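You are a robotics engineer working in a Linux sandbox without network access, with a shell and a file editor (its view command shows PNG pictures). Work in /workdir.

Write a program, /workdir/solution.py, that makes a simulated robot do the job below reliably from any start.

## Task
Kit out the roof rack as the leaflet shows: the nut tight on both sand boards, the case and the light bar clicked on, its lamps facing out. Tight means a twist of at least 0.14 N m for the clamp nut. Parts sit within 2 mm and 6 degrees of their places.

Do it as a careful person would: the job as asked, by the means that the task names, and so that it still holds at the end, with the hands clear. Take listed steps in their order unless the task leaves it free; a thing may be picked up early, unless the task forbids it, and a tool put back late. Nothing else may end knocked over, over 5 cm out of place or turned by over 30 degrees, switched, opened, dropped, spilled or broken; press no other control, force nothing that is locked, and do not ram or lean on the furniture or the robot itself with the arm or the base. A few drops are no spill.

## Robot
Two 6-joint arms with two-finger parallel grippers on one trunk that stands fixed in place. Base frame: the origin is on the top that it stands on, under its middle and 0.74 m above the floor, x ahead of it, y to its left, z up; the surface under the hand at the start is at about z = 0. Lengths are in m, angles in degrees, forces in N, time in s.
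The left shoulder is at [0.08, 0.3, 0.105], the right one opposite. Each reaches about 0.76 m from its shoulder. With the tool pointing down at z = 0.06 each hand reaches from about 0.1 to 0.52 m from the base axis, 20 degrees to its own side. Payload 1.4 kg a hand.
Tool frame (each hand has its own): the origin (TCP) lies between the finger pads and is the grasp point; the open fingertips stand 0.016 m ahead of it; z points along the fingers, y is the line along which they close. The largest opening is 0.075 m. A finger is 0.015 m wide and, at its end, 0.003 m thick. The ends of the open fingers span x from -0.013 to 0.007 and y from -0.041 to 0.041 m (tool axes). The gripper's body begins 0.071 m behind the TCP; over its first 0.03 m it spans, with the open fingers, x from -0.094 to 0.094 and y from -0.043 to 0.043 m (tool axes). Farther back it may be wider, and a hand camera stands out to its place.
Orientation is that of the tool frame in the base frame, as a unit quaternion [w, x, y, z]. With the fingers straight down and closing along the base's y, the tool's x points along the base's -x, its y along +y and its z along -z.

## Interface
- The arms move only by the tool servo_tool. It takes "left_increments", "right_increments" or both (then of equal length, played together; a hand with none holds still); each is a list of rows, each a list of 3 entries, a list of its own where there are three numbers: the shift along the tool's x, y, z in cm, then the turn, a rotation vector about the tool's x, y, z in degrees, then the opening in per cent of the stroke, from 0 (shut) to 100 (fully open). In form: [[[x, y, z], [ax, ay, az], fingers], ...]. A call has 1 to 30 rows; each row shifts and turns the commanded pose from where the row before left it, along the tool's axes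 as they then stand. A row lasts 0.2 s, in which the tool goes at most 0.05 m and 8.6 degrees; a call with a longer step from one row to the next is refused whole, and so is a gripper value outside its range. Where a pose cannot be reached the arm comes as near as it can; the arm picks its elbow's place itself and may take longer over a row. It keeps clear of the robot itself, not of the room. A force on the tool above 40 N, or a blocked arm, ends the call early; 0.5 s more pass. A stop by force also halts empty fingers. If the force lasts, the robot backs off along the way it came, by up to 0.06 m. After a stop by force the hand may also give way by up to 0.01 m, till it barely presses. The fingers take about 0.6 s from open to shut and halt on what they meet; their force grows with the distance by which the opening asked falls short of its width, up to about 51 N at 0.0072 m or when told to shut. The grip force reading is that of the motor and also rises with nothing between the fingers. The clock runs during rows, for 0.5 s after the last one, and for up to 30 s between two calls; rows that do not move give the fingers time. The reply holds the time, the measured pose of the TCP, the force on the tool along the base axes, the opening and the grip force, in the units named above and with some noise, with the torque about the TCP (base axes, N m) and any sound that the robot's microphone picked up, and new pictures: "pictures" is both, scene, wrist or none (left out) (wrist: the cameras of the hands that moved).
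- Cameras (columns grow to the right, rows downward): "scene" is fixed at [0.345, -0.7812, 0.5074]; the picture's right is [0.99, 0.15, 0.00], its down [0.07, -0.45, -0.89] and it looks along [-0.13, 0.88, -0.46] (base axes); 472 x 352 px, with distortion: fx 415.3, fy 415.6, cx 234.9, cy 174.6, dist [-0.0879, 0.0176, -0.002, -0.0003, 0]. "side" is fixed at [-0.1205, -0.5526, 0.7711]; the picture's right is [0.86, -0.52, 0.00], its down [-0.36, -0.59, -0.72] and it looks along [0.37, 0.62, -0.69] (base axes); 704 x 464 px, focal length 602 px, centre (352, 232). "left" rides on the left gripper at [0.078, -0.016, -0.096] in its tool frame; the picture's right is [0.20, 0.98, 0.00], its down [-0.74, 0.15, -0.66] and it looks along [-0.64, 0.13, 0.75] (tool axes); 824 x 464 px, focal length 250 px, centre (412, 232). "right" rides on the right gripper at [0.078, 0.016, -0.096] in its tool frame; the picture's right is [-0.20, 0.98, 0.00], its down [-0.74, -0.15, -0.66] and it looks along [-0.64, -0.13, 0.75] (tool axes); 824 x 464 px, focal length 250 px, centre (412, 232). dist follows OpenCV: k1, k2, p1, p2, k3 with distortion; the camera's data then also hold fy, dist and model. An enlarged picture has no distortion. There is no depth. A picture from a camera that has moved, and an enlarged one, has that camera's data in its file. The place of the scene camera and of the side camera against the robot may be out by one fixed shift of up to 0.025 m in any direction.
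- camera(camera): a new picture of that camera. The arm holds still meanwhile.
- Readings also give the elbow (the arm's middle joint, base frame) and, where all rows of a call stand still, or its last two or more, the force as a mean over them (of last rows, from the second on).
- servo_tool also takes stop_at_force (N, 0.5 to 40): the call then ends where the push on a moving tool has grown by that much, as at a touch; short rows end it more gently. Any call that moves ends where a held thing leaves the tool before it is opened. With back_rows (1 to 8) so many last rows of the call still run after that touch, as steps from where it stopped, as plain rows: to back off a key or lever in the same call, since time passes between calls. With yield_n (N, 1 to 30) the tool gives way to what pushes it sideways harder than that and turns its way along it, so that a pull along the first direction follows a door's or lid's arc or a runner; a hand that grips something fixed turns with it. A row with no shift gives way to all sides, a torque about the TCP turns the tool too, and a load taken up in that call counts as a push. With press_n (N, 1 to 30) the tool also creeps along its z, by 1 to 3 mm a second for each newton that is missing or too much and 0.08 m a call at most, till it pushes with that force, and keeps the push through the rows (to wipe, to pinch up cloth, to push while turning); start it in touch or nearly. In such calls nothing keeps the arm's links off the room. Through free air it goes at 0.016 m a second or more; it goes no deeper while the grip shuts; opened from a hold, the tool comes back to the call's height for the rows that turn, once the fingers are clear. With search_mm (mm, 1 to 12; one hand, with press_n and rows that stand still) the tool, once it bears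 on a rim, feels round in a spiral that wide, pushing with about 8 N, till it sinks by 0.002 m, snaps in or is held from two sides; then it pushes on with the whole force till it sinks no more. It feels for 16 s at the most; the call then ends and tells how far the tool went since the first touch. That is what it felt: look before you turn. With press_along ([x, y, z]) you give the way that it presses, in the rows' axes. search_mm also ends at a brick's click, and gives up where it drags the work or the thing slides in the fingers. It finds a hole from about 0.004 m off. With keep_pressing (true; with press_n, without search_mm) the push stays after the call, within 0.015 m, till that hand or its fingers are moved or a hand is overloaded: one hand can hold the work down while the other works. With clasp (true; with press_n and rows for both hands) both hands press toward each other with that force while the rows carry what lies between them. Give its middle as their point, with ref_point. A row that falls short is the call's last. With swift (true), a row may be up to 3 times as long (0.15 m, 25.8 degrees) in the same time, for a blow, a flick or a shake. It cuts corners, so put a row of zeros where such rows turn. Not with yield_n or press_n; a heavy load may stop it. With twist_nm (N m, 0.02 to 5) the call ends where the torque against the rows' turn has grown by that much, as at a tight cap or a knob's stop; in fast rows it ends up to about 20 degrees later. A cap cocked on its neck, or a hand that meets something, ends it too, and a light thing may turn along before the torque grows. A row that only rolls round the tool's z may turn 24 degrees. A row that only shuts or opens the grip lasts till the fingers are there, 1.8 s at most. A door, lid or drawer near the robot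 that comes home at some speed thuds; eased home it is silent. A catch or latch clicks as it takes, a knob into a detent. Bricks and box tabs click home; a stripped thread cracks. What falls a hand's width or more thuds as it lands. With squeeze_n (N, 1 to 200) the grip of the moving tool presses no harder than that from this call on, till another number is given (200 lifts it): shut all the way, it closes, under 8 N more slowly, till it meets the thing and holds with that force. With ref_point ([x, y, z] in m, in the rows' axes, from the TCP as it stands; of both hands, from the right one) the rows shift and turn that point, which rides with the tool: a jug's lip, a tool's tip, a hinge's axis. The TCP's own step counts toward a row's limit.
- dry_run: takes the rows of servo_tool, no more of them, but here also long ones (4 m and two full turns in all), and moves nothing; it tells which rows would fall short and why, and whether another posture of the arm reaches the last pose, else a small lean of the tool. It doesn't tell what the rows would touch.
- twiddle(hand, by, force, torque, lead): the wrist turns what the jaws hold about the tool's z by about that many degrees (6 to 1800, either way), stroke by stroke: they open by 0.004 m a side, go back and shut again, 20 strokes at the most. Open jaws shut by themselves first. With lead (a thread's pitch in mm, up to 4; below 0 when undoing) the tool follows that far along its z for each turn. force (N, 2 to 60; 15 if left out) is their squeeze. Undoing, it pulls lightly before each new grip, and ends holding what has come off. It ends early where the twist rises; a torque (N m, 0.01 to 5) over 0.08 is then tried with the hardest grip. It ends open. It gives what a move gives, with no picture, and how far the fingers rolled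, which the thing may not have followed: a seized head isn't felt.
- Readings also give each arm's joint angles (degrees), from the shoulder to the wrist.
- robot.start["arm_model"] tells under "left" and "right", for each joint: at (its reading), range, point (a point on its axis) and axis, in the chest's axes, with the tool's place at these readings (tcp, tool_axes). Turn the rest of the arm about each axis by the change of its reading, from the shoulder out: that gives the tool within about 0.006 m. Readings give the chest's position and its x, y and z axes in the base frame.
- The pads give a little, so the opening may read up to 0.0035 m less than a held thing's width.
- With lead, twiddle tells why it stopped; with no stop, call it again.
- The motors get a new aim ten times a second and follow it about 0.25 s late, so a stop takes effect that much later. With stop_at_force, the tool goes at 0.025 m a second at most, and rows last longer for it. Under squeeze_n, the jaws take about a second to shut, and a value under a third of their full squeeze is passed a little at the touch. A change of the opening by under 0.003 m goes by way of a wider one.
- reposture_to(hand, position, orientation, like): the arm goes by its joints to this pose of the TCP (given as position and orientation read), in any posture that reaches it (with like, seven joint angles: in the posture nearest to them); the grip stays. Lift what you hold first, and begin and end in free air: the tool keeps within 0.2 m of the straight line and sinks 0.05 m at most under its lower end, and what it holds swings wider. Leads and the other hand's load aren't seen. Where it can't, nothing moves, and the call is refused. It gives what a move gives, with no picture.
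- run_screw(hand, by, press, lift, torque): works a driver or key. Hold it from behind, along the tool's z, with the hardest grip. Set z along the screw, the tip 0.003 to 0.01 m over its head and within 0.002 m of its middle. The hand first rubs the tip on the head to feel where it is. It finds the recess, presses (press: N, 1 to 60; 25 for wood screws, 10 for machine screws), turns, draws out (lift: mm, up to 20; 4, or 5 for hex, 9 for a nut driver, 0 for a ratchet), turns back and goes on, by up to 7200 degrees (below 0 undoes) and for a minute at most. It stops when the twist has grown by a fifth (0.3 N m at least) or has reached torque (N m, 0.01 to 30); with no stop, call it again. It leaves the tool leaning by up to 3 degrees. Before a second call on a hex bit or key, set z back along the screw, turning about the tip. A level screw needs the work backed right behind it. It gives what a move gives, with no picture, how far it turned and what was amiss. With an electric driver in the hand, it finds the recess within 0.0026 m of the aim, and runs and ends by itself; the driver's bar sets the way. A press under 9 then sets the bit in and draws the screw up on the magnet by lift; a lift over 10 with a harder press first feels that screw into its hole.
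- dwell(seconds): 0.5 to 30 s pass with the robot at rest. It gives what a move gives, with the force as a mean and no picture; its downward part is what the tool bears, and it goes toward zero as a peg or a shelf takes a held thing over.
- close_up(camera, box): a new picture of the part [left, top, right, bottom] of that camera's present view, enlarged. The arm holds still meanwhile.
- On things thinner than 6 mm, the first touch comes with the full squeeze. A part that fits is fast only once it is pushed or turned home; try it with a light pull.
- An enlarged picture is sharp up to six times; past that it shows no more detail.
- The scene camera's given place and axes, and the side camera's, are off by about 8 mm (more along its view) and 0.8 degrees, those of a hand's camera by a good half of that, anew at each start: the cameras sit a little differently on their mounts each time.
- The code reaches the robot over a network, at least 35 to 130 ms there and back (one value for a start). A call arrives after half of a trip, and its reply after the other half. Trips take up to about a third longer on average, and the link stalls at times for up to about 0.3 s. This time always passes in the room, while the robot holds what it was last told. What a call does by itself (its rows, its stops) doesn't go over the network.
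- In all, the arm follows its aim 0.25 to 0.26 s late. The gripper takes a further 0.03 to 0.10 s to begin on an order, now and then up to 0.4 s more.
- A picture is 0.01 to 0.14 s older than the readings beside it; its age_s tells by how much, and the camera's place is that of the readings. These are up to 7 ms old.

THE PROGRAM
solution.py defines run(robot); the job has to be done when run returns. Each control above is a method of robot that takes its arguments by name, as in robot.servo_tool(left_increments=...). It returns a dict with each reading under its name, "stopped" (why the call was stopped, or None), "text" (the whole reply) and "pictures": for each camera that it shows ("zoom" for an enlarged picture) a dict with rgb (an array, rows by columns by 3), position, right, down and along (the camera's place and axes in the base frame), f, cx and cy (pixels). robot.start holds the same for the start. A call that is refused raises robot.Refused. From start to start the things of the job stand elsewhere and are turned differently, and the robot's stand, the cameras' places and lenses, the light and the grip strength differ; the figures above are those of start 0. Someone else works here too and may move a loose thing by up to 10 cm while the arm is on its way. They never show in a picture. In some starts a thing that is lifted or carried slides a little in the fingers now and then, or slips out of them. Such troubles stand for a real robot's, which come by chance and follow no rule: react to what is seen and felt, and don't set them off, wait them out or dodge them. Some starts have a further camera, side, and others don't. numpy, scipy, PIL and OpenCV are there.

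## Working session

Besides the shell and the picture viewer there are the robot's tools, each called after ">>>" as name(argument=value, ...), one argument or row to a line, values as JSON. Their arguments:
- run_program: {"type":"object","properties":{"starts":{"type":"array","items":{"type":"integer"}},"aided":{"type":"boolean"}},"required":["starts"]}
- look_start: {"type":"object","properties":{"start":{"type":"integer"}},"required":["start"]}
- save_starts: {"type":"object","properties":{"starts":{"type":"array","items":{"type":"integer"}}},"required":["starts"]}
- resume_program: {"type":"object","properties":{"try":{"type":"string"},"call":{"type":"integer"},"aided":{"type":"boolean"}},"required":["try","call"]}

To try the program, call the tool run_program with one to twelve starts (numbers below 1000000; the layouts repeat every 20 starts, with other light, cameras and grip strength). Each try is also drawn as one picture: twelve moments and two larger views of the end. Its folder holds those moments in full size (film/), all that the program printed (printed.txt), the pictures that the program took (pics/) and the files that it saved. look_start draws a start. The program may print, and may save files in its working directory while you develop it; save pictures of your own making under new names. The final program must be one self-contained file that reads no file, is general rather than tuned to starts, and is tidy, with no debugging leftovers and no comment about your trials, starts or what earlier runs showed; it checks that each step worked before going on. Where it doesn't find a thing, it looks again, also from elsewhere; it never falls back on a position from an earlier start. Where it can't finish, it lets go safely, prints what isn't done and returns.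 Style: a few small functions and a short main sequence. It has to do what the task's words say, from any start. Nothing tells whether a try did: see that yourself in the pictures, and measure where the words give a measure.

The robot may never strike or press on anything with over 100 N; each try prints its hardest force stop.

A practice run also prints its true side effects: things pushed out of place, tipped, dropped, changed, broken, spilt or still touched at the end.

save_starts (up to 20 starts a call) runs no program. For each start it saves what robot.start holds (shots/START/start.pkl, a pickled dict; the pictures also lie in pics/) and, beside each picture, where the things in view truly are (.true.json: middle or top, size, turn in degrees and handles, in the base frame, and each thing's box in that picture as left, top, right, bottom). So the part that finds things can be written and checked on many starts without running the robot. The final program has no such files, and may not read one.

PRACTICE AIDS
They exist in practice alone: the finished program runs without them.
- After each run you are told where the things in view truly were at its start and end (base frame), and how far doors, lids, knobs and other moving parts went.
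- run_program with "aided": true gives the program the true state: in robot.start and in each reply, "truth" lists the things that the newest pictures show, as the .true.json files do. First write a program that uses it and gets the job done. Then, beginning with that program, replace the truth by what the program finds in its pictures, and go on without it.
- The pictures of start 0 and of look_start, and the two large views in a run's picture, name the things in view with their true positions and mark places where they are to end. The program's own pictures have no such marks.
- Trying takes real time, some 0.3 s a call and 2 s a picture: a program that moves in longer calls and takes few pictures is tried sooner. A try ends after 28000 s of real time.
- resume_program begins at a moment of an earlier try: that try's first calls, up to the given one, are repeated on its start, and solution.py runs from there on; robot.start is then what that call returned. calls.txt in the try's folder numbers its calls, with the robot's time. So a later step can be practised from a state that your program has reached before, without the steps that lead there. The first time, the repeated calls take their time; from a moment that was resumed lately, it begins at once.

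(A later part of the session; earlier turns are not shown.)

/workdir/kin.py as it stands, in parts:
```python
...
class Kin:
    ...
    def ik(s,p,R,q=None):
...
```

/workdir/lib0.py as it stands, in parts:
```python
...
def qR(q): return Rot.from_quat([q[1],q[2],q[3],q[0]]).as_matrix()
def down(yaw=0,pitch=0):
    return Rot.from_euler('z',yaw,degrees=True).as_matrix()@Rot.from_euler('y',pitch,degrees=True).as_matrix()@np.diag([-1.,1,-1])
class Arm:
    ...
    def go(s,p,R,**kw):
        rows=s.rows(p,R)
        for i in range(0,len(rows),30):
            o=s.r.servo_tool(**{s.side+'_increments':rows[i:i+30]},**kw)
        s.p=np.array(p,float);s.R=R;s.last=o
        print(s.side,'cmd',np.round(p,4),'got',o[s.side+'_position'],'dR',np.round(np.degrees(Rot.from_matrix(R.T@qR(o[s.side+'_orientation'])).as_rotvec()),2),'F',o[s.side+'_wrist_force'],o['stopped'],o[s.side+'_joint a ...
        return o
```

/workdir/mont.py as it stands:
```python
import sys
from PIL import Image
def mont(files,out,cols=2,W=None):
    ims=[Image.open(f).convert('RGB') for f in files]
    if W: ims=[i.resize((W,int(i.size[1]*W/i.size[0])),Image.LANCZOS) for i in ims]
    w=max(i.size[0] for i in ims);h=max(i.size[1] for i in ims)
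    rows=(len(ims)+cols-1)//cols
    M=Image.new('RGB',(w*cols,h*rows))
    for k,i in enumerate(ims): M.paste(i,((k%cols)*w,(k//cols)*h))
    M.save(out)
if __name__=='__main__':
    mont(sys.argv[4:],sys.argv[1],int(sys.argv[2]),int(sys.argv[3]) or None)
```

```bash
cd /workdir; head -52 runs/005_start13/printed.txt | cut -c1-130; ls runs/005_start13
```

```text
start [1.  1.1 0.3] [0.46 0.34 0.34] [-1.1, -0.7, 0.8] [30.5, 18.5, 0.0, 90.9, 70.5, 89.4, 30.1] 2.1
zero [0.8 1.3 0.3] [0.57 0.23 0.34] [1.6, 0.8, 1.1] [30.5, 18.5, 0.0, 90.9, 70.5, 89.4, 30.1] 2.9
zero [0.8 1.3 0.3] [0.57 0.23 0.34] [1.1, 1.0, 1.1] [30.5, 18.5, 0.0, 91.0, 70.5, 89.4, 30.1] 3.7
zero [0.8 1.3 0.3] [0.57 0.23 0.34] [0.7, 1.2, 0.9] [30.5, 18.5, 0.0, 91.0, 70.5, 89.4, 30.1] 4.5
ax0 +1 [0.  1.  0.3] [0.57 0.34 0.34] [1.2, 0.7, 1.3] [30.4, 18.5, 0.0, 91.0, 70.5, 89.4, 30.1] 5.3
ax0 +1 [-0.9  0.8  0.2] [0.46 0.34 0.34] [-0.7, -0.9, -0.6] [30.4, 18.5, 0.0, 91.0, 70.5, 89.4, 30.1] 6.1
ax0 +1 [-1.9  0.8  0.2] [0.46 0.34 0.34] [-0.7, 0.7, -0.1] [30.4, 18.5, 0.0, 91.0, 70.5, 89.4, 30.1] 6.8
ax0 +1 [-2.6  0.7  0.4] [0.46 0.34 0.34] [-2.8, -1.0, -1.5] [30.3, 18.5, 0.0, 90.9, 70.6, 89.4, 30.1] 7.6
ax0 +1 [-2.9  0.7  0.7] [0.57 0.23 0.23] [-3.9, -2.1, -1.4] [30.3, 18.5, 0.0, 90.8, 70.5, 89.4, 30.0] 8.4
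ax0 +1 [-3.2  0.8  0.8] [0.57 0.23 0.23] [-2.8, -1.8, -1.8] [30.2, 18.6, 0.0, 90.7, 70.5, 89.4, 30.0] 9.2
ax0 -1 [-2.2  0.8  0.9] [0.57 0.11 0.23] [-2.9, -0.7, -0.7] [30.2, 18.6, 0.0, 90.7, 70.5, 89.4, 30.0] 10.0
ax0 -1 [-1.3  1.   0.9] [0.57 0.11 0.23] [0.2, 0.2, 0.3] [30.3, 18.6, 0.0, 90.7, 70.5, 89.4, 30.1] 10.8
ax0 -1 [-0.4  1.1  0.9] [0.57 0.11 0.34] [0.1, 0.0, 0.6] [30.3, 18.6, 0.0, 90.7, 70.5, 89.4, 30.1] 11.6
ax0 -1 [0.1 1.3 0.8] [0.57 0.11 0.34] [1.8, 1.1, 1.3] [30.4, 18.6, 0.0, 90.7, 70.5, 89.4, 30.1] 12.4
ax0 -1 [-0.4  1.2 -0.4] [0.46 0.46 0.46] [2.4, 0.7, 1.7] [30.5, 18.5, 0.0, 91.1, 70.5, 89.4, 30.1] 13.2
ax0 -1 [ 0.3  1.1 -0.7] [0.46 0.46 0.46] [3.3, 2.2, -0.1] [30.5, 18.5, 0.0, 91.1, 70.5, 89.4, 30.1] 14.0
ax0 -1 [ 0.   0.6 -2. ] [0.34 0.69 0.34] [3.1, 1.9, 0.5] [30.5, 18.5, 0.0, 91.5, 70.4, 89.4, 30.2] 14.8
ax0 -1 [ 0.9  0.4 -1.9] [0.34 0.69 0.34] [3.4, 1.0, 0.6] [30.5, 18.5, 0.0, 91.5, 70.4, 89.4, 30.2] 15.6
ax0 -1 [ 0.6 -0.1 -2.2] [0.23 0.8  0.34] [4.2, 1.5, 1.0] [30.6, 18.3, 0.0, 91.9, 70.4, 89.4, 30.3] 16.4
ax0 -1 [ 1.3  0.4 -1.7] [0.34 0.69 0.34] [4.1, 2.3, 2.1] [30.7, 18.2, 0.0, 91.9, 70.4, 89.4, 30.4] 17.2
ax0 +1 [ 0.3  0.4 -1.8] [0.34 0.69 0.34] [3.2, 1.1, 0.2] [30.7, 18.2, 0.0, 91.9, 70.4, 89.4, 30.4] 18.0
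ax0 +1 [-0.7  0.4 -1.8] [0.34 0.69 0.34] [0.2, 0.5, -0.1] [30.7, 18.2, 0.0, 91.9, 70.4, 89.4, 30.4] 18.8
ax0 +1 [-1.7  0.1 -1.8] [0.23 0.8  0.34] [-0.5, -0.1, -1.0] [30.6, 18.2, 0.0, 91.9, 70.4, 89.4, 30.4] 19.6
ax0 +1 [-2.  -0.5 -1.9] [0.34 0.69 0.11] [-1.9, -0.1, -0.4] [30.5, 18.3, 0.0, 91.9, 70.4, 89.4, 30.3] 20.4
ax1 +1 [-2.5 -0.7 -1.8] [0.34 0.69 0.34] [-1.2, -1.4, -1.1] [30.6, 18.2, 0.0, 91.8, 70.4, 89.4, 30.4] 21.2
ax1 +1 [-2.6 -1.2 -1.5] [0.34 0.69 0.23] [-1.1, -1.9, -1.3] [30.7, 18.3, 0.0, 91.8, 70.4, 89.4, 30.4] 22.0
ax1 +1 [-2.3 -1.8 -1. ] [0.34 0.57 0.23] [-3.0, -2.9, -1.3] [30.7, 18.3, 0.0, 91.6, 70.4, 89.4, 30.4] 22.8
ax1 +1 [-0.7 -0.6  0.8] [0.57 0.11 0.34] [1.8, -0.8, 0.3] [30.9, 18.3, 0.0, 91.1, 70.4, 89.4, 30.6] 23.6
ax1 +1 [-1.  -0.8  0.9] [0.57 0.23 0.34] [-5.1, -3.5, -2.6] [31.1, 18.3, 0.0, 91.1, 70.5, 89.4, 30.8] 24.4
ax1 +1 [-0.2 -1.1  0.9] [0.69 0.11 0.23] [-5.3, -2.9, -2.4] [31.1, 18.4, 0.0, 90.9, 70.4, 89.4, 30.8] 25.1
ax1 -1 [-0.4  0.1  0.9] [0.69 0.11 0.34] [-2.1, -1.6, -0.6] [31.1, 18.4, 0.0, 90.9, 70.4, 89.4, 30.9] 25.9
ax1 -1 [-0.3  0.8  0.9] [0.57 0.11 0.23] [-0.4, -0.8, -0.8] [31.1, 18.4, 0.0, 90.9, 70.4, 89.4, 30.8] 26.8
ax1 -1 [-0.1  1.1  1.1] [0.69 0.11 0.11] [-0.6, -1.2, 0.3] [31.0, 18.4, 0.0, 90.9, 70.4, 89.4, 30.8] 27.6
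ax1 -1 [-0.1  2.1  1.2] [0.69 0.   0.11] [2.5, 1.8, 1.0] [31.0, 18.4, 0.0, 90.9, 70.4, 89.4, 30.8] 28.4
ax1 -1 [0.3 2.7 1. ] [0.57 0.   0.11] [0.4, 0.2, 0.9] [30.9, 18.4, 0.0, 90.9, 70.4, 89.4, 30.8] 29.2
ax1 -1 [0.2 3.4 0.8] [0.57 0.11 0.  ] [0.9, 1.3, 0.8] [30.8, 18.4, 0.0, 91.0, 70.4, 89.4, 30.8] 30.0
ax1 -1 [0.2 4.4 0.8] [0.57 0.11 0.  ] [1.2, 0.9, 1.3] [30.8, 18.4, 0.0, 91.0, 70.4, 89.4, 30.8] 30.8
ax1 -1 [0.  4.2 0.4] [ 0.46  0.23 -0.11] [1.4, 1.6, 0.9] [30.6, 18.4, 0.0, 91.2, 70.4, 89.4, 30.7] 31.6
ax1 -1 [-1.2  4.  -0.9] [ 0.46  0.46 -0.11] [2.3, 2.5, 0.9] [30.6, 18.3, 0.0, 91.5, 70.4, 89.4, 30.7] 32.3
ax1 -1 [-1.7  3.4 -1.9] [ 0.23  0.69 -0.23] [2.8, 2.3, 0.6] [30.4, 18.3, 0.0, 91.8, 70.4, 89.4, 30.6] 33.1
ax1 +1 [-1.8  2.5 -2. ] [ 0.23  0.69 -0.23] [1.7, 2.5, 0.8] [30.4, 18.3, 0.0, 91.8, 70.4, 89.4, 30.6] 33.9
ax1 +1 [-1.8  1.5 -2. ] [ 0.23  0.69 -0.23] [1.6, 2.1, -0.5] [30.4, 18.3, 0.0, 91.8, 70.4, 89.4, 30.6] 34.7
ax1 +1 [-2.   0.8 -2. ] [ 0.23  0.69 -0.11] [1.5, 1.5, -0.2] [30.5, 18.3, 0.0, 91.8, 70.4, 89.4, 30.6] 35.5
ax1 +1 [-2.1  0.1 -2. ] [ 0.23  0.8  -0.11] [1.2, 0.2, -0.6] [30.6, 18.3, 0.0, 91.8, 70.4, 89.4, 30.6] 36.3
ax2 +1 [-2.3  0.2 -2.9] [0.23 0.8  0.  ] [-0.5, 0.1, -1.1] [30.6, 18.3, 0.0, 91.8, 70.4, 89.4, 30.6] 37.1
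ax2 +1 [-2.4  0.2 -3.8] [0.23 0.8  0.  ] [-0.1, -0.6, -1.6] [30.6, 18.3, 0.0, 91.8, 70.5, 89.4, 30.6] 37.9
ax2 +1 [-2.3  0.3 -4.1] [0.23 0.69 0.  ] [-1.1, -0.8, -0.8] [30.6, 18.3, 0.0, 91.6, 70.6, 89.4, 30.6] 38.7
ax2 +1 [-1.4  0.6 -4. ] [0.34 0.57 0.  ] [-0.6, -1.2, -2.7] [30.6, 18.3, 0.0, 91.3, 70.7, 89.4, 30.6] 39.5
ax2 +1 [-1.5  0.3 -4.2] [ 0.34  0.57 -0.11] [-1.3, -1.4, -2.0] [30.5, 18.3, 0.0, 91.1, 70.9, 89.4, 30.6] 40.3
ax2 +1 [-1.7  0.8 -3.7] [0.34 0.69 0.  ] [-1.4, -1.2, -3.3] [30.6, 18.3, 0.0, 90.9, 71.3, 89.4, 30.6] 41.1
ax2 -1 [-1.2  0.4 -2.6] [ 0.34  0.57 -0.11] [-0.9, -1.1, -1.7] [30.5, 18.3, 0.0, 90.9, 71.2, 89.4, 30.6] 41.9
ax2 -1 [-1.   0.4 -1.7] [ 0.34  0.57 -0.11] [0.2, 0.2, -0.2] [30.5, 18.3, 0.0, 90.9, 71.1, 89.4, 30.6] 42.7
calls.txt
film
film.png
log.pkl
pics
printed.txt
solution.py
```

```bash
cd /workdir; cat kin.py lib0.py > solution.py; cat >> solution.py <<'E'
import pickle,time
def run(robot):
    log=[]
    def rec(tag,o): log.append((tag,o)); return o
    rec('start',robot.start)
    for b in ([270,175,410,268],[200,230,340,323],[290,220,430,313]):
        rec('sidezoom',robot.close_up(camera='side',box=b))
    A=Arm(robot,'right');k=Kin(robot.start,'right')
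    def ok(p,R):
        q,o=k.ik(np.array(p),R); return o and (q>k.lim[:,0]+0.03).all() and (q<k.lim[:,1]-0.03).all()
    for p,yaw in (([0.30,-0.15,0.15],0),([0.30,-0.08,0.13],0),([0.33,-0.08,0.1],0),([0.33,-0.05,0.1],30),([0.30,-0.04,0.1],60),([0.30,-0.04,0.1],90),([0.3,-0.0,0.095],90),([0.3,-0.1,0.14],90),([0.26,-0.06,0.14],130),([0.28,-0.1,0.1],130),([0.36,-0.15,0.1],30),([0.36,-0.17,0.1],-30),([0.33,-0.17,0.1],-70),([0.3,-0.12,0.14],-70),([0.3,-0.12,0.09],-30),([0.29,-0.08,0.09],0)):
        if not ok(p,down(yaw)): print('skip',p,yaw); continue
        rec('pose',A.go(p,down(yaw),pictures='wrist'))
        rec('zoom',robot.close_up(camera='right',box=[200,10,620,246]))
    pickle.dump(log,open('log.pkl','wb'))
E
```

```text
(no output)
```

>>> run_program(
  starts=[13],
  aided=true,
)

```text
start 13: the program ran to its end; ended at 29 s after 35 calls; force stops 0; side effects: none; picture: runs/006_start13/film.png
truly, at the start (base frame, m): sand board middle [0.288, 0.18, 0.017], turned 16.0 degrees; sand board middle [0.304, 0.124, 0.017], turned 16.0 degrees; model jerry can middle [0.162, -0.158, 0.024], turned 168.0 degrees; model jerry can middle [0.393, -0.449, 0.024], turned -69.0 degrees; model extinguisher middle [0.182, -0.211, 0.022], turned 130.0 degrees; model cool box middle [0.214, -0.311, 0.016], turned -108.0 degrees; clamp nut middle [0.451, -0.115, 0.006], turned -148.0 degrees; model cargo case middle [0.409, -0.305, 0.015], turned -84.0 degrees; light bar middle [0.464, 0.082, 0.011], turned 169.0 degrees; spur gear middle [0.351, 0.322, 0.02], turned -90.0 degrees; input gear middle [0.351, 0.398, 0.032], turned -90.0 degrees; gear block middle [0.313, 0.36, 0.006], turned -90.0 degrees; output gear middle [0.275,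 0.322, 0.027], turned -90.0 degrees; thumb nut middle [0.423, 0.43, 0.006], turned -90.0 degrees; idler gear middle [0.275, 0.398, 0.027], turned -90.0 degrees; board rest middle [0.296, 0.152, 0.007], turned 16.0 degrees
truly, at the end (base frame, m): sand board middle [0.288, 0.18, 0.017], turned 16.0 degrees; sand board middle [0.304, 0.124, 0.017], turned 16.0 degrees; model jerry can middle [0.162, -0.158, 0.024], turned 168.0 degrees; model jerry can middle [0.393, -0.449, 0.024], turned -69.0 degrees; model extinguisher middle [0.182, -0.211, 0.022], turned 130.0 degrees; model cool box middle [0.214, -0.311, 0.016], turned -108.0 degrees; clamp nut middle [0.451, -0.115, 0.006], turned -148.0 degrees; model cargo case middle [0.409, -0.305, 0.015], turned -84.0 degrees; light bar middle [0.464, 0.082, 0.011], turned 169.0 degrees; spur gear middle [0.351, 0.322, 0.02], turned -90.0 degrees; input gear middle [0.351, 0.398, 0.032], turned -90.0 degrees; gear block middle [0.313, 0.36, 0.006], turned -90.0 degrees; thumb nut middle [0.423, 0.43, 0.006], turned -90.0 degrees; idler gear middle [0.275, 0.398, 0.027], turned -90.0 degrees; board rest middle [0.296, 0.152, 0.007], turned 16.0 degrees; top plate middle [0.405, 0.56, 0.005], turned -87.0 degrees
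right cmd [ 0.3  -0.15  0.15] got [0.3015, -0.1481, 0.1471] dR [-0.34  0.69 -0.34] F [2.0, 1.0, 0.0] None [27.7, 11.9, 0.0, 86.5, 82.1, 89.4, 27.4]
right cmd [ 0.3  -0.08  0.13] got [0.2965, -0.08, 0.1309] dR [-0.34  0.8  -0.34] F [-3.3, -3.8, -3.0] None [37.8, 19.2, 0.0, 80.9, 80.4, 89.3, 37.5]
right cmd [ 0.33 -0.08  0.1 ] got [0.3257, -0.0787, 0.1014] dR [-0.34  0.57  0.23] F [-3.5, -2.7, -1.5] None [35.3, 24.6, 0.0, 80.0, 75.8, 89.4, 35.5]
right cmd [ 0.33 -0.05  0.1 ] got [0.3301, -0.0507, 0.1019] dR [-0.24 -0.42  0.68] F [-4.0, -2.9, -1.4] None [41.2, 31.2, 0.0, 69.9, 78.5, 89.8, 11.9]
right cmd [ 0.3  -0.04  0.1 ] got [0.301, -0.0386, 0.0965] dR [-0.36  0.85  0.77] F [3.6, 4.8, 0.7] None [48.5, 29.6, 0.0, 73.8, 77.6, 89.8, -10.7]
right cmd [ 0.3  -0.04  0.1 ] got [0.3009, -0.0395, 0.0965] dR [-0.57  0.41  0.81] F [3.5, 4.3, 0.7] None [51.5, 26.9, 0.0, 77.7, 76.1, 89.8, -37.7]
right cmd [ 0.3   -0.     0.095] got [0.2989, -0.0013, 0.0969] dR [-0.   -0.49 -0.16] F [-5.0, -7.6, -2.7] None [55.0, 33.1, 0.0, 68.2, 78.4, 89.7, -35.2]
right cmd [ 0.3  -0.1   0.14] got [0.3018, -0.0953, 0.1379] dR [-0.   -0.16  0.16] F [3.6, 4.5, 1.9] None [45.7, 16.5, 0.0, 82.7, 80.7, 89.9, -44.1]
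right cmd [ 0.26 -0.06  0.14] got [0.2602, -0.0598, 0.1379] dR [-0.46  0.09  0.67] F [1.2, 0.6, 0.7] None [57.8, 11.9, 0.0, 88.5, 80.1, 89.9, -71.5]
right cmd [ 0.28 -0.1   0.1 ] got [0.28, -0.0988, 0.0995] dR [-0.36  0.04  0.31] F [2.7, 3.0, 0.8] None [50.7, 7.5, 0.0, 102.4, 70.5, 90.0, -78.9]
right cmd [ 0.36 -0.15  0.1 ] got [0.359, -0.1502, 0.1015] dR [ 0.01 -0.47 -0.63] F [-3.4, -1.5, -1.7] None [27.1, 23.3, 0.0, 81.7, 74.6, 90.0, -3.6]
right cmd [ 0.36 -0.17  0.1 ] got [0.3597, -0.1692, 0.0986] dR [ 0.45  0.35 -0.68] F [6.1, 2.1, 2.0] None [18.0, 19.1, 0.0, 88.3, 73.2, 90.1, 47.3]
right cmd [ 0.33 -0.17  0.1 ] got [0.3307, -0.1694, 0.0997] dR [ 0.35 -0.1  -0.52] F [3.7, 0.3, 1.8] None [17.4, 6.7, 0.0, 103.2, 70.5, 90.1, 86.9]
right cmd [ 0.3  -0.12  0.14] got [0.2983, -0.1206, 0.1354] dR [ 0.73  0.05 -0.36] F [-0.1, -1.2, -3.2] None [28.5, 4.2, 0.0, 97.8, 78.6, 89.8, 98.1]
right cmd [ 0.3  -0.12  0.09] got [0.3017, -0.1186, 0.0954] dR [-0.67 -0.29  0.74] F [2.1, 0.8, 2.1] None [29.6, 10.4, 0.0, 99.9, 68.9, 89.9, 60.3]
right cmd [ 0.29 -0.08  0.09] got [0.2908, -0.0804, 0.0908] dR [-0.34 -0.34  0.57] F [-4.0, -2.9, -2.3] None [38.5, 17.4, 0.0, 92.2, 70.0, 89.9, 39.2]
```

```bash
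cd /workdir; ls runs/006_start13/pics/*.png | tr '\n' ' '
```

```text
runs/006_start13/pics/000_left.png runs/006_start13/pics/000_right.png runs/006_start13/pics/000_scene.png runs/006_start13/pics/000_side.png runs/006_start13/pics/001_zoom.png runs/006_start13/pics/002_zoom.png runs/006_start13/pics/003_zoom.png runs/006_start13/pics/004_right.png runs/006_start13/pics/005_zoom.png runs/006_start13/pics/006_right.png runs/006_start13/pics/007_zoom.png runs/006_start13/pics/008_right.png runs/006_start13/pics/009_zoom.png runs/006_start13/pics/010_right.png runs/006_start13/pics/012_zoom.png runs/006_start13/pics/013_right.png runs/006_start13/pics/014_zoom.png runs/006_start13/pics/015_right.png runs/006_start13/pics/016_zoom.png runs/006_start13/pics/017_right.png runs/006_start13/pics/018_zoom.png runs/006_start13/pics/019_right.png runs/006_start13/pics/021_zoom.png runs/006_start13/pics/022_right.png runs/006_start13/pics/023_zoom.png runs/006_start13/pics/024_right.png runs/006_start13/pics/025_zoom.png runs/006_start13/pics/026_right.png runs/006_start13/pics/028_zoom.png runs/006_start13/pics/029_right.png runs/006_start13/pics/030_zoom.png runs/006_start13/pics/031_right.png runs/006_start13/pics/032_zoom.png runs/006_start13/pics/033_right.png runs/006_start13/pics/035_zoom.png runs/006_start13/pics/036_right.png runs/006_start13/pics/037_zoom.png runs/006_start13/pics/038_right.png runs/006_start13/pics/039_zoom.png 
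```

```bash
cd /workdir; P=runs/006_start13/pics; python3 mont.py pics/a.png 2 0 $P/004_right.png $P/005_zoom.png $P/019_right.png $P/021_zoom.png $P/035_zoom.png $P/039_zoom.png
```

```text
(no output)
```

View /workdir/pics/a.png

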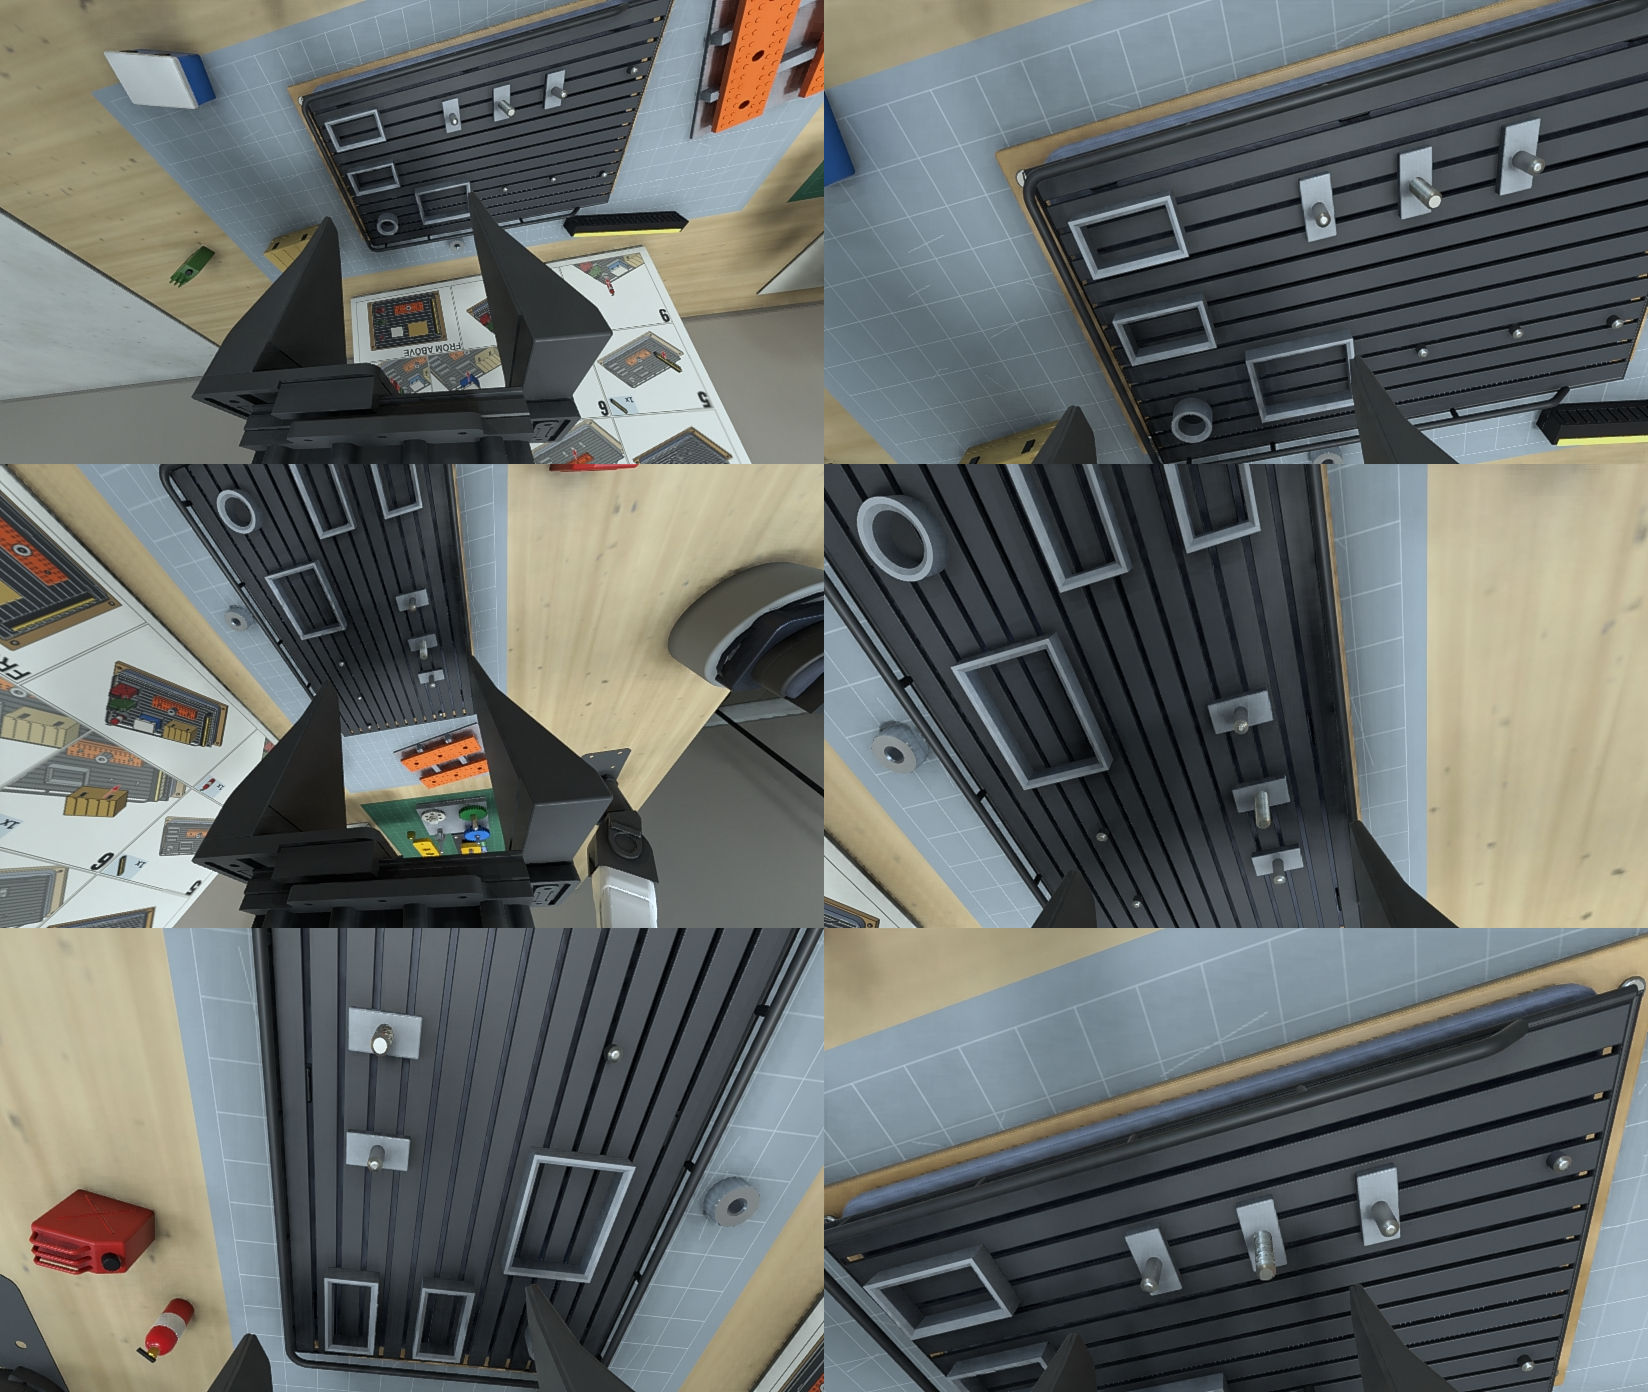

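```bash
cd /workdir; cat > ba0.py <<'E'
import json,numpy as np
from scipy.optimize import least_squares
from scipy.spatial.transform import Rotation as Rot
P='runs/006_start13/pics/'
# rect corner code: (sx,sy)
obs={
 P+'005_zoom':((824,0),{'A--':(1069,224),'A-+':(1173,195),'A++':(1189,257),'A+-':(1089,279),'B--':(1113,318),'B-+':(1206,300),'B++':(1217,346),'B+-':(1127,364),'C--':(1245,357),'C-+':(1353,339),'C+-':(1259,421),'ring':(1189,424),
  '1--':(1299,181),'1-+':(1330,173),'1++':(1336,235),'1+-':(1307,241),'2--':(1399,154),'2-+':(1431,147),'2+-':(1401,219),'3--':(1505,127),'3-+':(1540,119),'3++':(1532,187),'3+-':(1500,195),'pin1':(1321,218),'stud':(1434,200),'pin3':(1538,166),'peg1':(1423,352),'peg2':(1518,333),'peg3':(1617,323)}),
 P+'021_zoom':((824,464),{'C+-':(952,665),'C--':(1055,635),'C-+':(1111,768),'C++':(1027,790),'B++':(1062,591),'B-+':(1129,572),'A++':(1190,552),'A-+':(1260,533),'ring':(895,538),
  '1+-':(1208,706),'1--':(1268,691),'1-+':(1273,721),'1++':(1216,735),'2+-':(1232,790),'2--':(1286,777),'2-+':(1290,802),'2++':(1238,815),'3+-':(1251,852),'3--':(1300,840),'3-+':(1303,862),'3++':(1256,874),'pin1':(1241,726),'stud':(1263,822),'pin3':(1279,879),'peg1':(1102,837),'peg2':(1136,904)}),
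 P+'035_zoom':((0,928),{'2-+':(349,1007),'2++':(422,1017),'2+-':(418,1059),'2--':(349,1051),'1-+':(347,1132),'1++':(408,1138),'1+-':(406,1171),'1--':(347,1165),'stud':(380,1045),'pin1':(375,1163),'peg1':(614,1055),'C-+':(535,1156),'C++':(635,1168),'C+-':(589,1283),'C--':(504,1276),'A-+':(325,1279),'A++':(377,1283),'A+-':(374,1353),'A--':(326,1350),'B-+':(421,1289),'B++':(473,1293),'B+-':(460,1361),'B--':(414,1357)}),
 P+'039_zoom':((824,928),{'A--':(864,1288),'A-+':(971,1259),'A++':(1009,1313),'A+-':(912,1339),'1--':(1125,1238),'1-+':(1163,1228),'1++':(1182,1289),'1+-':(1146,1298),'2--':(1236,1208),'2-+':(1276,1198),'2++':(1286,1262),'2+-':(1249,1271),'3--':(1357,1177),'3-+':(1396,1167),'3++':(1398,1236),'3+-':(1362,1245),'pin1':(1151,1287),'stud':(1267,1273),'pin3':(1389,1226),'peg4':(1563,1163),'peg3':(1526,1365)}),
 'runs/003_start13/pics/002_zoom':((0,0),{'ring':(405,84),'C+-':(356,116),'C--':(404,149),'C-+':(345,197),'C++':(299,164),'B+-':(478,105),'B--':(505,123),'B-+':(456,165),'B++':(429,146),'A+-':(533,141),'A--':(560,161),'A-+':(512,203),'A++':(485,184),'pin1':(426,236),'stud':(380,271),'pin3':(335,322),'peg1':(282,224),'peg2':(228,272),'peg3':(164,317),'peg4':(269,401)}),
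}
g=dict(Ax=-5,Ay=-100,Aw=22,Al=42,Az=40,Bx=30,By=-100,Bz=40,Cx=65,Cy=-40,Cw=38,Cl=50,Cz=40,padw=24,padl=12,padz=35,d1=-38,d3=38,pinz=50,studz=55,ringx=85,ringy=-100,ringz=40,p1x=70,p1y=10,p2x=70,p2y=50,p3x=70,p3y=90,p4x=-20,p4y=90,pegz=36)
keys=list(g)
def pt(n,g):
    if n[0] in 'ABC123' and len(n)==3:
        sx,sy=[1 if c=='+' else -1 for c in n[1:]]
        if n[0] in '123': c=(0,{'1':g['d1'],'2':0,'3':g['d3']}[n[0]],g['padw'],g['padl'],g['padz'])
        else: k=n[0];k2='A' if k=='B' else k; c=(g[k+'x'],g[k+'y'],g[k2+'w'],g[k2+'l'],g[k+'z'])
        return [c[0]+sx*c[2]/2,c[1]+sy*c[3]/2,c[4]]
    if n=='ring': return [g['ringx'],g['ringy'],g['ringz']]
    if n=='stud': return [0,0,g['studz']]
    if n[:3]=='pin': return [0,g['d'+n[3]],g['pinz']]
    return [g[f'p{n[3]}x'],g[f'p{n[3]}y'],g['pegz']]
cams=[json.load(open(k+'.json')) for k in obs]
def res(x):
    G=dict(zip(keys,x)); o=x[len(keys):]; r=[]
    Rr=Rot.from_euler('z',o[2]).as_matrix()
    for i,(k,(off,pts)) in enumerate(obs.items()):
        c=cams[i];d=o[3+6*i:9+6*i]
        R=Rot.from_rotvec(d[3:]).as_matrix()@np.array([c['right'],c['down'],c['along']]).T; t=np.array(c['position'])*1000+d[:3]
        for n,uv in pts.items():
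            X=R.T@(Rr@pt(n,G)+[o[0],o[1],0]-t)
            r+=list(X[:2]/X[2]*c['f']+[c['cx'],c['cy']]-(np.array(uv)-off))
        r+=list(d[:3]/6)+list(d[3:]/0.05)
    return np.array(r)
x=np.r_[[g[k] for k in keys],270,-70,0,np.zeros(6*len(obs))]
s=least_squares(res,x,loss='soft_l1')
print({k:round(v,1) for k,v in zip(keys,s.x)}); o=s.x[len(keys):];print(o[:2],np.degrees(o[2])); d=o[3:].reshape(-1,6);print(np.round(np.c_[d[:,:3],np.degrees(d[:,3:])],2)); print(np.sqrt(np.mean(s.fun**2)),np.abs(s.fun).max())
E
python3 ba0.py | sed 's/np.float64//g'
```

```text
{'Ax': (-8.2), 'Ay': (-116.6), 'Aw': (23.6), 'Al': (42.7), 'Az': (38.8), 'Bx': (36.5), 'By': (-116.7), 'Bz': (38.7), 'Cx': (79.0), 'Cy': (-57.7), 'Cw': (39.5), 'Cl': (52.3), 'Cz': (39.5), 'padw': (24.1), 'padl': (12.3), 'padz': (33.9), 'd1': (-38.8), 'd3': (38.6), 'pinz': (48.0), 'studz': (56.7), 'ringx': (92.5), 'ringy': (-121.6), 'ringz': (39.7), 'p1x': (79.1), 'p1y': (2.8), 'p2x': (79.6), 'p2y': (47.8), 'p3x': (85.4), 'p3y': (93.6), 'p4x': (-0.1), 'p4y': (94.5), 'pegz': (34.4)}
[291.4423054  -67.48398314] 0.7995652620034559
[[ 1.1   4.52  1.56  0.43 -0.4  -1.41]
 [-6.49 -8.03  0.27  0.46  0.87 -1.04]
 [13.12  0.18  0.29 -0.31 -0.2  -1.59]
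 [ 1.23  3.57 -0.53  0.49 -0.36 -1.49]
 [-4.01 -2.19 -1.59 -0.16 -0.54  0.68]]
1.343305008474513 6.136532368547421
```

```bash
cd /workdir; cat kin.py lib0.py > solution.py; cat >> solution.py <<'E'
import pickle,time
def run(robot):
    log=[]
    def rec(tag,o): log.append((tag,o)); return o
    rec('start',robot.start)
    truth=robot.start['truth']
    arms={h:Arm(robot,h) for h in('left','right')};K={h:Kin(robot.start,h) for h in arms}
    def ok(h,p,R):
        k=K[h];q,o=k.ik(np.array(p),R); return o and (q>k.lim[:,0]+0.03).all() and (q<k.lim[:,1]-0.03).all()
    done=set()
    for t in truth:
        n=t['name']
        if n not in('sand board','clamp nut','light bar') and not n.startswith('model'): continue
        if n in done: continue
        c=np.array(t['centre']);h='left' if c[1]>0 else 'right';A=arms[h]
        base=np.array([0.06,0.3 if h=='left' else -0.3]);az=np.degrees(np.arctan2(*(c[:2]-base)[::-1]))
        if np.linalg.norm(c[:2]-base)>0.47 or np.linalg.norm(c[:2]-base)<0.17: continue
        done.add(n)
        for d,back in((-105,0.01),(-35,0.0),(35,0.03),(105,0.0)):
            yaw=az+d;R=down(yaw); p=c+R[:,0]*back;p[2]=0.085
            if not ok(h,p,R):
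                R=Rot.from_rotvec(np.radians(12)*np.array([np.sin(np.radians(az)),-np.cos(np.radians(az)),0])).as_matrix()@R
                if not ok(h,p,R): continue
            o=rec('move',A.go(p,R))
            Rt=qR(o[h+'_orientation']);X=Rt.T@(c-o[h+'_position'])-[0.078,0.016 if h=='right' else -0.016,-0.096]
            s=1 if h=='right' else -1
            C=np.array([[-0.2*s,0.98,0],[-0.74,-0.15*s,-0.66],[-0.64,-0.13*s,0.75]])@X
            u=C[:2]/C[2]*250+[412,232];w=min(206,max(90,max(t['size'])*250/C[2]*1.5));hh=w*464/824
            u=np.clip(u,[w,hh],[824-w,464-hh])
            z=robot.close_up(camera=h,box=[u[0]-w,u[1]-hh,u[0]+w,u[1]+hh]);rec((n,h,t),z)
        A.go([0.36,base[1],0.12],down(0))
    pickle.dump(log,open('log.pkl','wb'))
E
```

```text
(no output)
```

>>> run_program(
  starts=[13,9],
  aided=true,
)

```text
start 13: the program ran to its end; ended at 82 s after 45 calls; force stops 0; side effects: none; picture: runs/007_start13/film.png
truly, at the start (base frame, m): sand board middle [0.288, 0.18, 0.017], turned 16.0 degrees; sand board middle [0.304, 0.124, 0.017], turned 16.0 degrees; model jerry can middle [0.162, -0.158, 0.024], turned 168.0 degrees; model jerry can middle [0.393, -0.449, 0.024], turned -69.0 degrees; model extinguisher middle [0.182, -0.211, 0.022], turned 130.0 degrees; model cool box middle [0.214, -0.311, 0.016], turned -108.0 degrees; clamp nut middle [0.451, -0.115, 0.006], turned -148.0 degrees; model cargo case middle [0.409, -0.305, 0.015], turned -84.0 degrees; light bar middle [0.464, 0.082, 0.011], turned 169.0 degrees; spur gear middle [0.351, 0.322, 0.02], turned -90.0 degrees; input gear middle [0.351, 0.398, 0.032], turned -90.0 degrees; gear block middle [0.313, 0.36, 0.006], turned -90.0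 degrees; output gear middle [0.275, 0.322, 0.027], turned -90.0 degrees; thumb nut middle [0.423, 0.43, 0.006], turned -90.0 degrees; idler gear middle [0.275, 0.398, 0.027], turned -90.0 degrees; board rest middle [0.296, 0.152, 0.007], turned 16.0 degrees
truly, at the end (base frame, m): sand board middle [0.288, 0.18, 0.017], turned 16.0 degrees; sand board middle [0.304, 0.124, 0.017], turned 16.0 degrees; model jerry can middle [0.162, -0.158, 0.024], turned 168.0 degrees; model jerry can middle [0.393, -0.449, 0.024], turned -69.0 degrees; model extinguisher middle [0.182, -0.211, 0.022], turned 130.0 degrees; model cool box middle [0.214, -0.311, 0.016], turned -108.0 degrees; clamp nut middle [0.451, -0.115, 0.006], turned -148.0 degrees; model cargo case middle [0.409, -0.305, 0.015], turned -84.0 degrees; light bar middle [0.464, 0.082, 0.011], turned 169.0 degrees; spur gear middle [0.351, 0.322, 0.02], turned -90.0 degrees; output gear middle [0.275, 0.322, 0.027], turned -90.0 degrees; input gear middle [0.351, 0.398, 0.032], turned -90.0 degrees; gear block middle [0.313, 0.36, 0.006], turned -90.0 degrees; idler gear middle [0.275, 0.398, 0.027], turned -90.0 degrees; thumb nut middle [0.423, 0.43, 0.006], turned -90.0 degrees; board rest middle [0.296, 0.152, 0.007], turned 16.0 degrees
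0855] dR [ 0.34 -0.06  0.76] F [1.9, 1.6, 1.9] None [68.5, -22.0, 0.0, 131.2, 70.6, 89.9, -90.0]
right cmd [ 0.36 -0.3   0.12] got [0.3586, -0.2984, 0.1185] dR [ 0.11 -0.23 -0.57] F [-3.1, 0.3, -2.9] None [0.4, 15.3, 0.0, 88.7, 75.8, 90.1, -0.2]
right cmd [ 0.4492 -0.1052  0.085 ] got [0.4485, -0.1067, 0.088] dR [-0.51  0.28 -0.23] F [0.4, 0.0, 1.2] None [20.7, 34.4, 0.0, 68.1, 76.9, 89.9, 100.1]
right cmd [ 0.451 -0.115  0.085] got [0.4522, -0.1174, 0.0801] dR [0.77 0.38 1.12] F [10.0, 3.2, 2.1] None [21.7, 34.5, 0.0, 69.2, 65.1, 89.7, 32.5]
right cmd [ 0.4361 -0.1411  0.085 ] got [0.4372, -0.1413, 0.0879] dR [ 0.2  -0.81  0.58] F [1.5, 0.3, -0.7] None [26.1, 40.2, 0.0, 58.5, 80.5, 89.7, -33.7]
right cmd [ 0.451 -0.115  0.085] got [0.4518, -0.1172, 0.0803] dR [-0.66 -0.33  0.89] F [7.0, 4.0, 1.2] None [30.7, 35.9, 0.0, 67.5, 77.4, 89.8, -98.8]
right cmd [ 0.36 -0.3   0.12] got [0.3631, -0.3002, 0.1154] dR [ 0.11  0.23 -0.69] F [4.1, 0.5, 1.7] None [0.1, 16.7, 0.0, 87.6, 75.9, 90.1, -0.6]
right cmd [ 0.4117 -0.2954  0.085 ] got [0.4128, -0.2964, 0.083] dR [ 0.32 -0.04 -0.29] F [4.8, 0.5, 2.0] None [-6.5, 16.5, 0.0, 95.3, 68.6, 90.0, 99.0]
right cmd [ 0.409 -0.305  0.085] got [0.407, -0.3061, 0.0851] dR [-0.07 -0.22  0.9 ] F [-8.1, 0.8, -3.1] None [-4.8, 24.9, 0.0, 83.2, 71.7, 90.0, 31.9]
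right cmd [ 0.3842 -0.3219  0.085 ] got [0.3852, -0.3225, 0.0813] dR [-0.31  0.62  0.93] F [3.7, -0.3, 0.8] None [0.3, 21.0, 0.0, 89.6, 70.1, 90.1, -32.9]
right cmd [ 0.409 -0.305  0.085] got [0.4098, -0.3053, 0.0817] dR [-0.39 -0.13  0.69] F [6.1, 0.8, 2.5] None [6.3, 16.3, 0.0, 95.8, 68.4, 89.9, -97.2]
right cmd [ 0.36 -0.3   0.12] got [0.3627, -0.2993, 0.1147] dR [-0.11  0.11 -0.34] F [4.4, -1.1, 2.0] None [0.1, 16.4, 0.0, 88.0, 75.6, 89.9, -0.2]
left cmd [0.4709 0.0893 0.085 ] got [0.4709, 0.0909, 0.0881] dR [-0.42 -0.18 -0.28] F [-9.1, 5.8, -4.2] None [32.3, 42.6, 0.0, 54.5, 82.5, 89.8, -100.9]
left cmd [0.464 0.082 0.085] got [0.4612, 0.079, 0.0803] dR [0.94 0.28 0.64] F [9.3, -5.3, 2.8] None [31.8, 41.8, 0.0, 57.1, 69.9, 90.1, -32.3]
left cmd [0.4342 0.0785 0.085 ] got [0.4328, 0.0775, 0.0813] dR [-0.42  0.47  0.67] F [-3.0, 0.0, -1.3] None [27.6, 34.6, 0.0, 68.8, 65.3, 89.9, 33.5]
left cmd [0.464 0.082 0.085] got [0.4631, 0.0812, 0.0886] dR [ 0.73 -0.    0.78] F [-1.2, -0.5, -0.9] None [23.1, 41.6, 0.0, 56.2, 81.4, 90.1, 99.0]
left cmd [0.36 0.3  0.12] got [0.3636, 0.298, 0.119] dR [-0.23  0.11  0.  ] F [5.4, -1.1, 2.9] None [0.4, 16.6, 0.0, 86.9, 76.6, 90.2, 0.4]

start 9: the program ran to its end; ended at 111 s after 63 calls; force stops 0; side effects: none; picture: runs/007_start9/film.png
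truly, at the start (base frame, m): sand board middle [0.269, 0.284, 0.017], turned 21.0 degrees; sand board middle [0.29, 0.23, 0.017], turned 21.0 degrees; model jerry can middle [0.404, -0.291, 0.024], turned -13.0 degrees; model jerry can middle [0.141, -0.043, 0.024], turned -12.0 degrees; model extinguisher middle [0.253, -0.185, 0.022], turned -127.0 degrees; model cool box middle [0.264, -0.295, 0.016], turned -100.0 degrees; clamp nut middle [0.414, 0.2, 0.006], turned 20.0 degrees; model cargo case middle [0.395, -0.224, 0.015], turned 10.0 degrees; light bar middle [0.517, 0.335, 0.011], turned -63.0 degrees; board rest middle [0.28, 0.257, 0.007], turned 21.0 degrees; spur gear middle [0.351, 0.422, 0.02], turned -90.0 degrees; output gear middle [0.275, 0.422, 0.027], turned -90.0 degrees; gear block middle [0.313, 0.46, 0.006], turned -90.0 degrees; input gear middle [0.351, 0.498, 0.032], turned -90.0 degrees; idler gear middle [0.275, 0.498, 0.027], turned -90.0 degrees; thumb nut middle [0.423, 0.53, 0.006], turned -90.0 degrees
truly, at the end (base frame, m): sand board middle [0.269, 0.284, 0.017], turned 21.0 degrees; sand board middle [0.29, 0.23, 0.017], turned 21.0 degrees; model jerry can middle [0.404, -0.291, 0.024], turned -13.0 degrees; model jerry can middle [0.141, -0.043, 0.024], turned -12.0 degrees; model extinguisher middle [0.253, -0.185, 0.022], turned -127.0 degrees; model cool box middle [0.264, -0.295, 0.016], turned -100.0 degrees; clamp nut middle [0.414, 0.2, 0.006], turned 20.0 degrees; model cargo case middle [0.395, -0.224, 0.015], turned 10.0 degrees; light bar middle [0.517, 0.335, 0.011], turned -63.0 degrees; board rest middle [0.28, 0.257, 0.007], turned 21.0 degrees; spur gear middle [0.351, 0.422, 0.02], turned -90.0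 degrees; output gear middle [0.275, 0.422, 0.027], turned -90.0 degrees; gear block middle [0.313, 0.46, 0.006], turned -90.0 degrees; input gear middle [0.351, 0.498, 0.032], turned -90.0 degrees; idler gear middle [0.275, 0.498, 0.027], turned -90.0 degrees; thumb nut middle [0.423, 0.53, 0.006], turned -90.0 degrees
 [0.2663, -0.2951, 0.0846] dR [ 0.11 -0.23  1.29] F [2.7, 0.7, 1.9] None [13.5, -15.3, 0.0, 127.0, 68.3, 89.8, -91.6]
right cmd [ 0.36 -0.3   0.12] got [0.358, -0.2992, 0.1199] dR [ 0.11  0.   -0.46] F [-7.9, 1.2, -3.5] None [0.2, 15.3, 0.0, 88.3, 76.4, 90.1, -0.2]
left cmd [0.4191 0.2086 0.085 ] got [0.4194, 0.2082, 0.0898] dR [-0.47  0.13 -0.52] F [0.3, 0.1, 1.7] None [21.0, 19.6, 0.0, 89.6, 70.3, 90.0, -99.1]
left cmd [0.414 0.2   0.085] got [0.4119, 0.1976, 0.0861] dR [-0.2  -0.16  0.82] F [-7.8, 2.7, -2.0] None [19.9, 29.5, 0.0, 76.1, 74.1, 90.1, -31.8]
left cmd [0.3857 0.1901 0.085 ] got [0.3852, 0.188, 0.0822] dR [-0.49  0.85  1.04] F [5.0, -2.0, 1.3] None [15.0, 25.2, 0.0, 83.5, 72.2, 90.0, 33.2]
left cmd [0.414 0.2   0.085] got [0.4135, 0.1979, 0.0815] dR [-0.97 -0.16  0.85] F [4.6, -1.0, 1.5] None [9.3, 20.7, 0.0, 90.0, 70.3, 90.1, 97.8]
left cmd [0.36 0.3  0.12] got [0.3629, 0.2977, 0.1181] dR [-0.23  0.23  0.11] F [-1.7, 0.1, -1.5] None [0.4, 16.7, 0.0, 87.0, 76.5, 90.2, 0.3]
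right cmd [ 0.3954 -0.214   0.085 ] got [0.396, -0.2158, 0.0825] dR [ 0.57 -0.09  0.3 ] F [5.4, -0.3, 1.1] None [6.9, 15.2, 0.0, 97.0, 68.4, 90.0, 99.3]
right cmd [ 0.395 -0.224  0.085] got [0.3935, -0.2254, 0.0859] dR [-0.04 -0.22  1.1 ] F [-5.8, -1.2, -2.1] None [8.7, 23.7, 0.0, 84.7, 71.4, 90.0, 32.0]
right cmd [ 0.3748 -0.2462  0.085 ] got [0.3753, -0.2481, 0.0826] dR [-0.53  0.64  1.26] F [0.0, -0.5, -0.5] None [13.6, 19.6, 0.0, 91.3, 69.9, 90.0, -32.8]
right cmd [ 0.395 -0.224  0.085] got [0.3959, -0.2264, 0.0822] dR [-0.79 -0.19  1.28] F [1.6, -0.2, -0.7] None [19.6, 15.3, 0.0, 96.9, 68.7, 89.9, -96.8]
right cmd [ 0.36 -0.3   0.12] got [0.3589, -0.2989, 0.1157] dR [0.23 0.8  0.  ] F [5.3, 1.7, 1.2] None [0.3, 16.3, 0.0, 88.1, 76.4, 90.2, 0.2]
left cmd [0.5188 0.3448 0.085 ] got [0.5175, 0.3406, 0.0891] dR [-0.23  0.1  -0.07] F [-7.7, -0.4, -3.4] None [0.3, 42.3, 0.0, 54.9, 82.5, 90.1, -100.2]
left cmd [0.517 0.335 0.085] got [0.5161, 0.3303, 0.0787] dR [0.99 0.45 1.17] F [8.0, -0.4, 2.5] None [-0.8, 41.6, 0.0, 57.8, 69.5, 90.2, -32.6]
left cmd [0.4938 0.316  0.085 ] got [0.4929, 0.3134, 0.08] dR [-0.71  0.73  1.03] F [3.5, -0.6, -0.3] None [-5.0, 34.7, 0.0, 68.9, 65.4, 90.0, 33.4]
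left cmd [0.517 0.335 0.085] got [0.5153, 0.3326, 0.0888] dR [ 0.34 -0.52  0.99] F [-7.5, -1.4, -2.0] None [-9.4, 41.8, 0.0, 55.7, 82.2, 90.5, 99.0]
left cmd [0.36 0.3  0.12] got [0.361, 0.3006, 0.1184] dR [ 0.    0.69 -0.46] F [7.1, 0.7, 2.8] None [-0.2, 16.6, 0.0, 87.1, 77.0, 90.0, 0.3]
```

```bash
cd /workdir; ls runs
```

```text
002_start1
003_start13
004_start8
005_start13
006_start13
007_start13
007_start9
```

```bash
cd /workdir; cat > t2.py <<'E'
import pickle,numpy as np
from PIL import Image
items={}
for r in ('007_start13','007_start9'):
    for tag,o in pickle.load(open(f'runs/{r}/log.pkl','rb')):
        if isinstance(tag,tuple): items.setdefault(tag[0],[]).append((r,o['pictures']['zoom']))
for n,l in items.items():
    print(n,[(r,p['f']) for r,p in l])
def sheet(names,out,k=4,crop=None):
    rows=[]
    for n,off in names:
        ims=[p['rgb'] if crop is None else p['rgb'][:,412-crop:412+crop] for r,p in items[n][off:off+k]]
        rows.append(np.hstack(ims))
    Image.fromarray(np.vstack(rows)).save(out)
sheet([('model jerry can',0),('model jerry can',4),('model extinguisher',0)],'pics/a.png',crop=220)
sheet([('model cool box',0),('clamp nut',0),('model cargo case',0)],'pics/b.png',crop=240)
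sheet([('light bar',0),('light bar',2),('sand board',0),('sand board',2)],'pics/c.png',k=2)
E
python3 t2.py
```

```text
sand board [('007_start13', 500.6), ('007_start13', 500.6), ('007_start13', 500.6), ('007_start13', 500.6), ('007_start9', 500.6), ('007_start9', 500.6), ('007_start9', 500.6), ('007_start9', 500.6)]
model jerry can [('007_start13', 1045.4), ('007_start13', 996.9), ('007_start13', 1093.7), ('007_start13', 994.4), ('007_start9', 1020.6), ('007_start9', 995.3), ('007_start9', 1100.9), ('007_start9', 989.3)]
clamp nut [('007_start13', 1145.5), ('007_start13', 1145.9), ('007_start13', 1145.9), ('007_start13', 1145.5), ('007_start9', 1145.9), ('007_start9', 1145.5), ('007_start9', 1145.5), ('007_start9', 1145.9)]
model cargo case [('007_start13', 691.4), ('007_start13', 674.9), ('007_start13', 736.0), ('007_start13', 665.4), ('007_start9', 686.9), ('007_start9', 677.2), ('007_start9', 743.1), ('007_start9', 672.3)]
light bar [('007_start13', 500.6), ('007_start13', 500.6), ('007_start13', 500.6), ('007_start13', 500.6), ('007_start9', 500.6), ('007_start9', 500.6), ('007_start9', 500.6), ('007_start9', 500.6)]
model extinguisher [('007_start9', 1119.0), ('007_start9', 1076.4), ('007_start9', 1145.9), ('007_start9', 1071.5)]
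model cool box [('007_start9', 1124.1), ('007_start9', 1081.0), ('007_start9', 1145.5), ('007_start9', 1071.5)]
```

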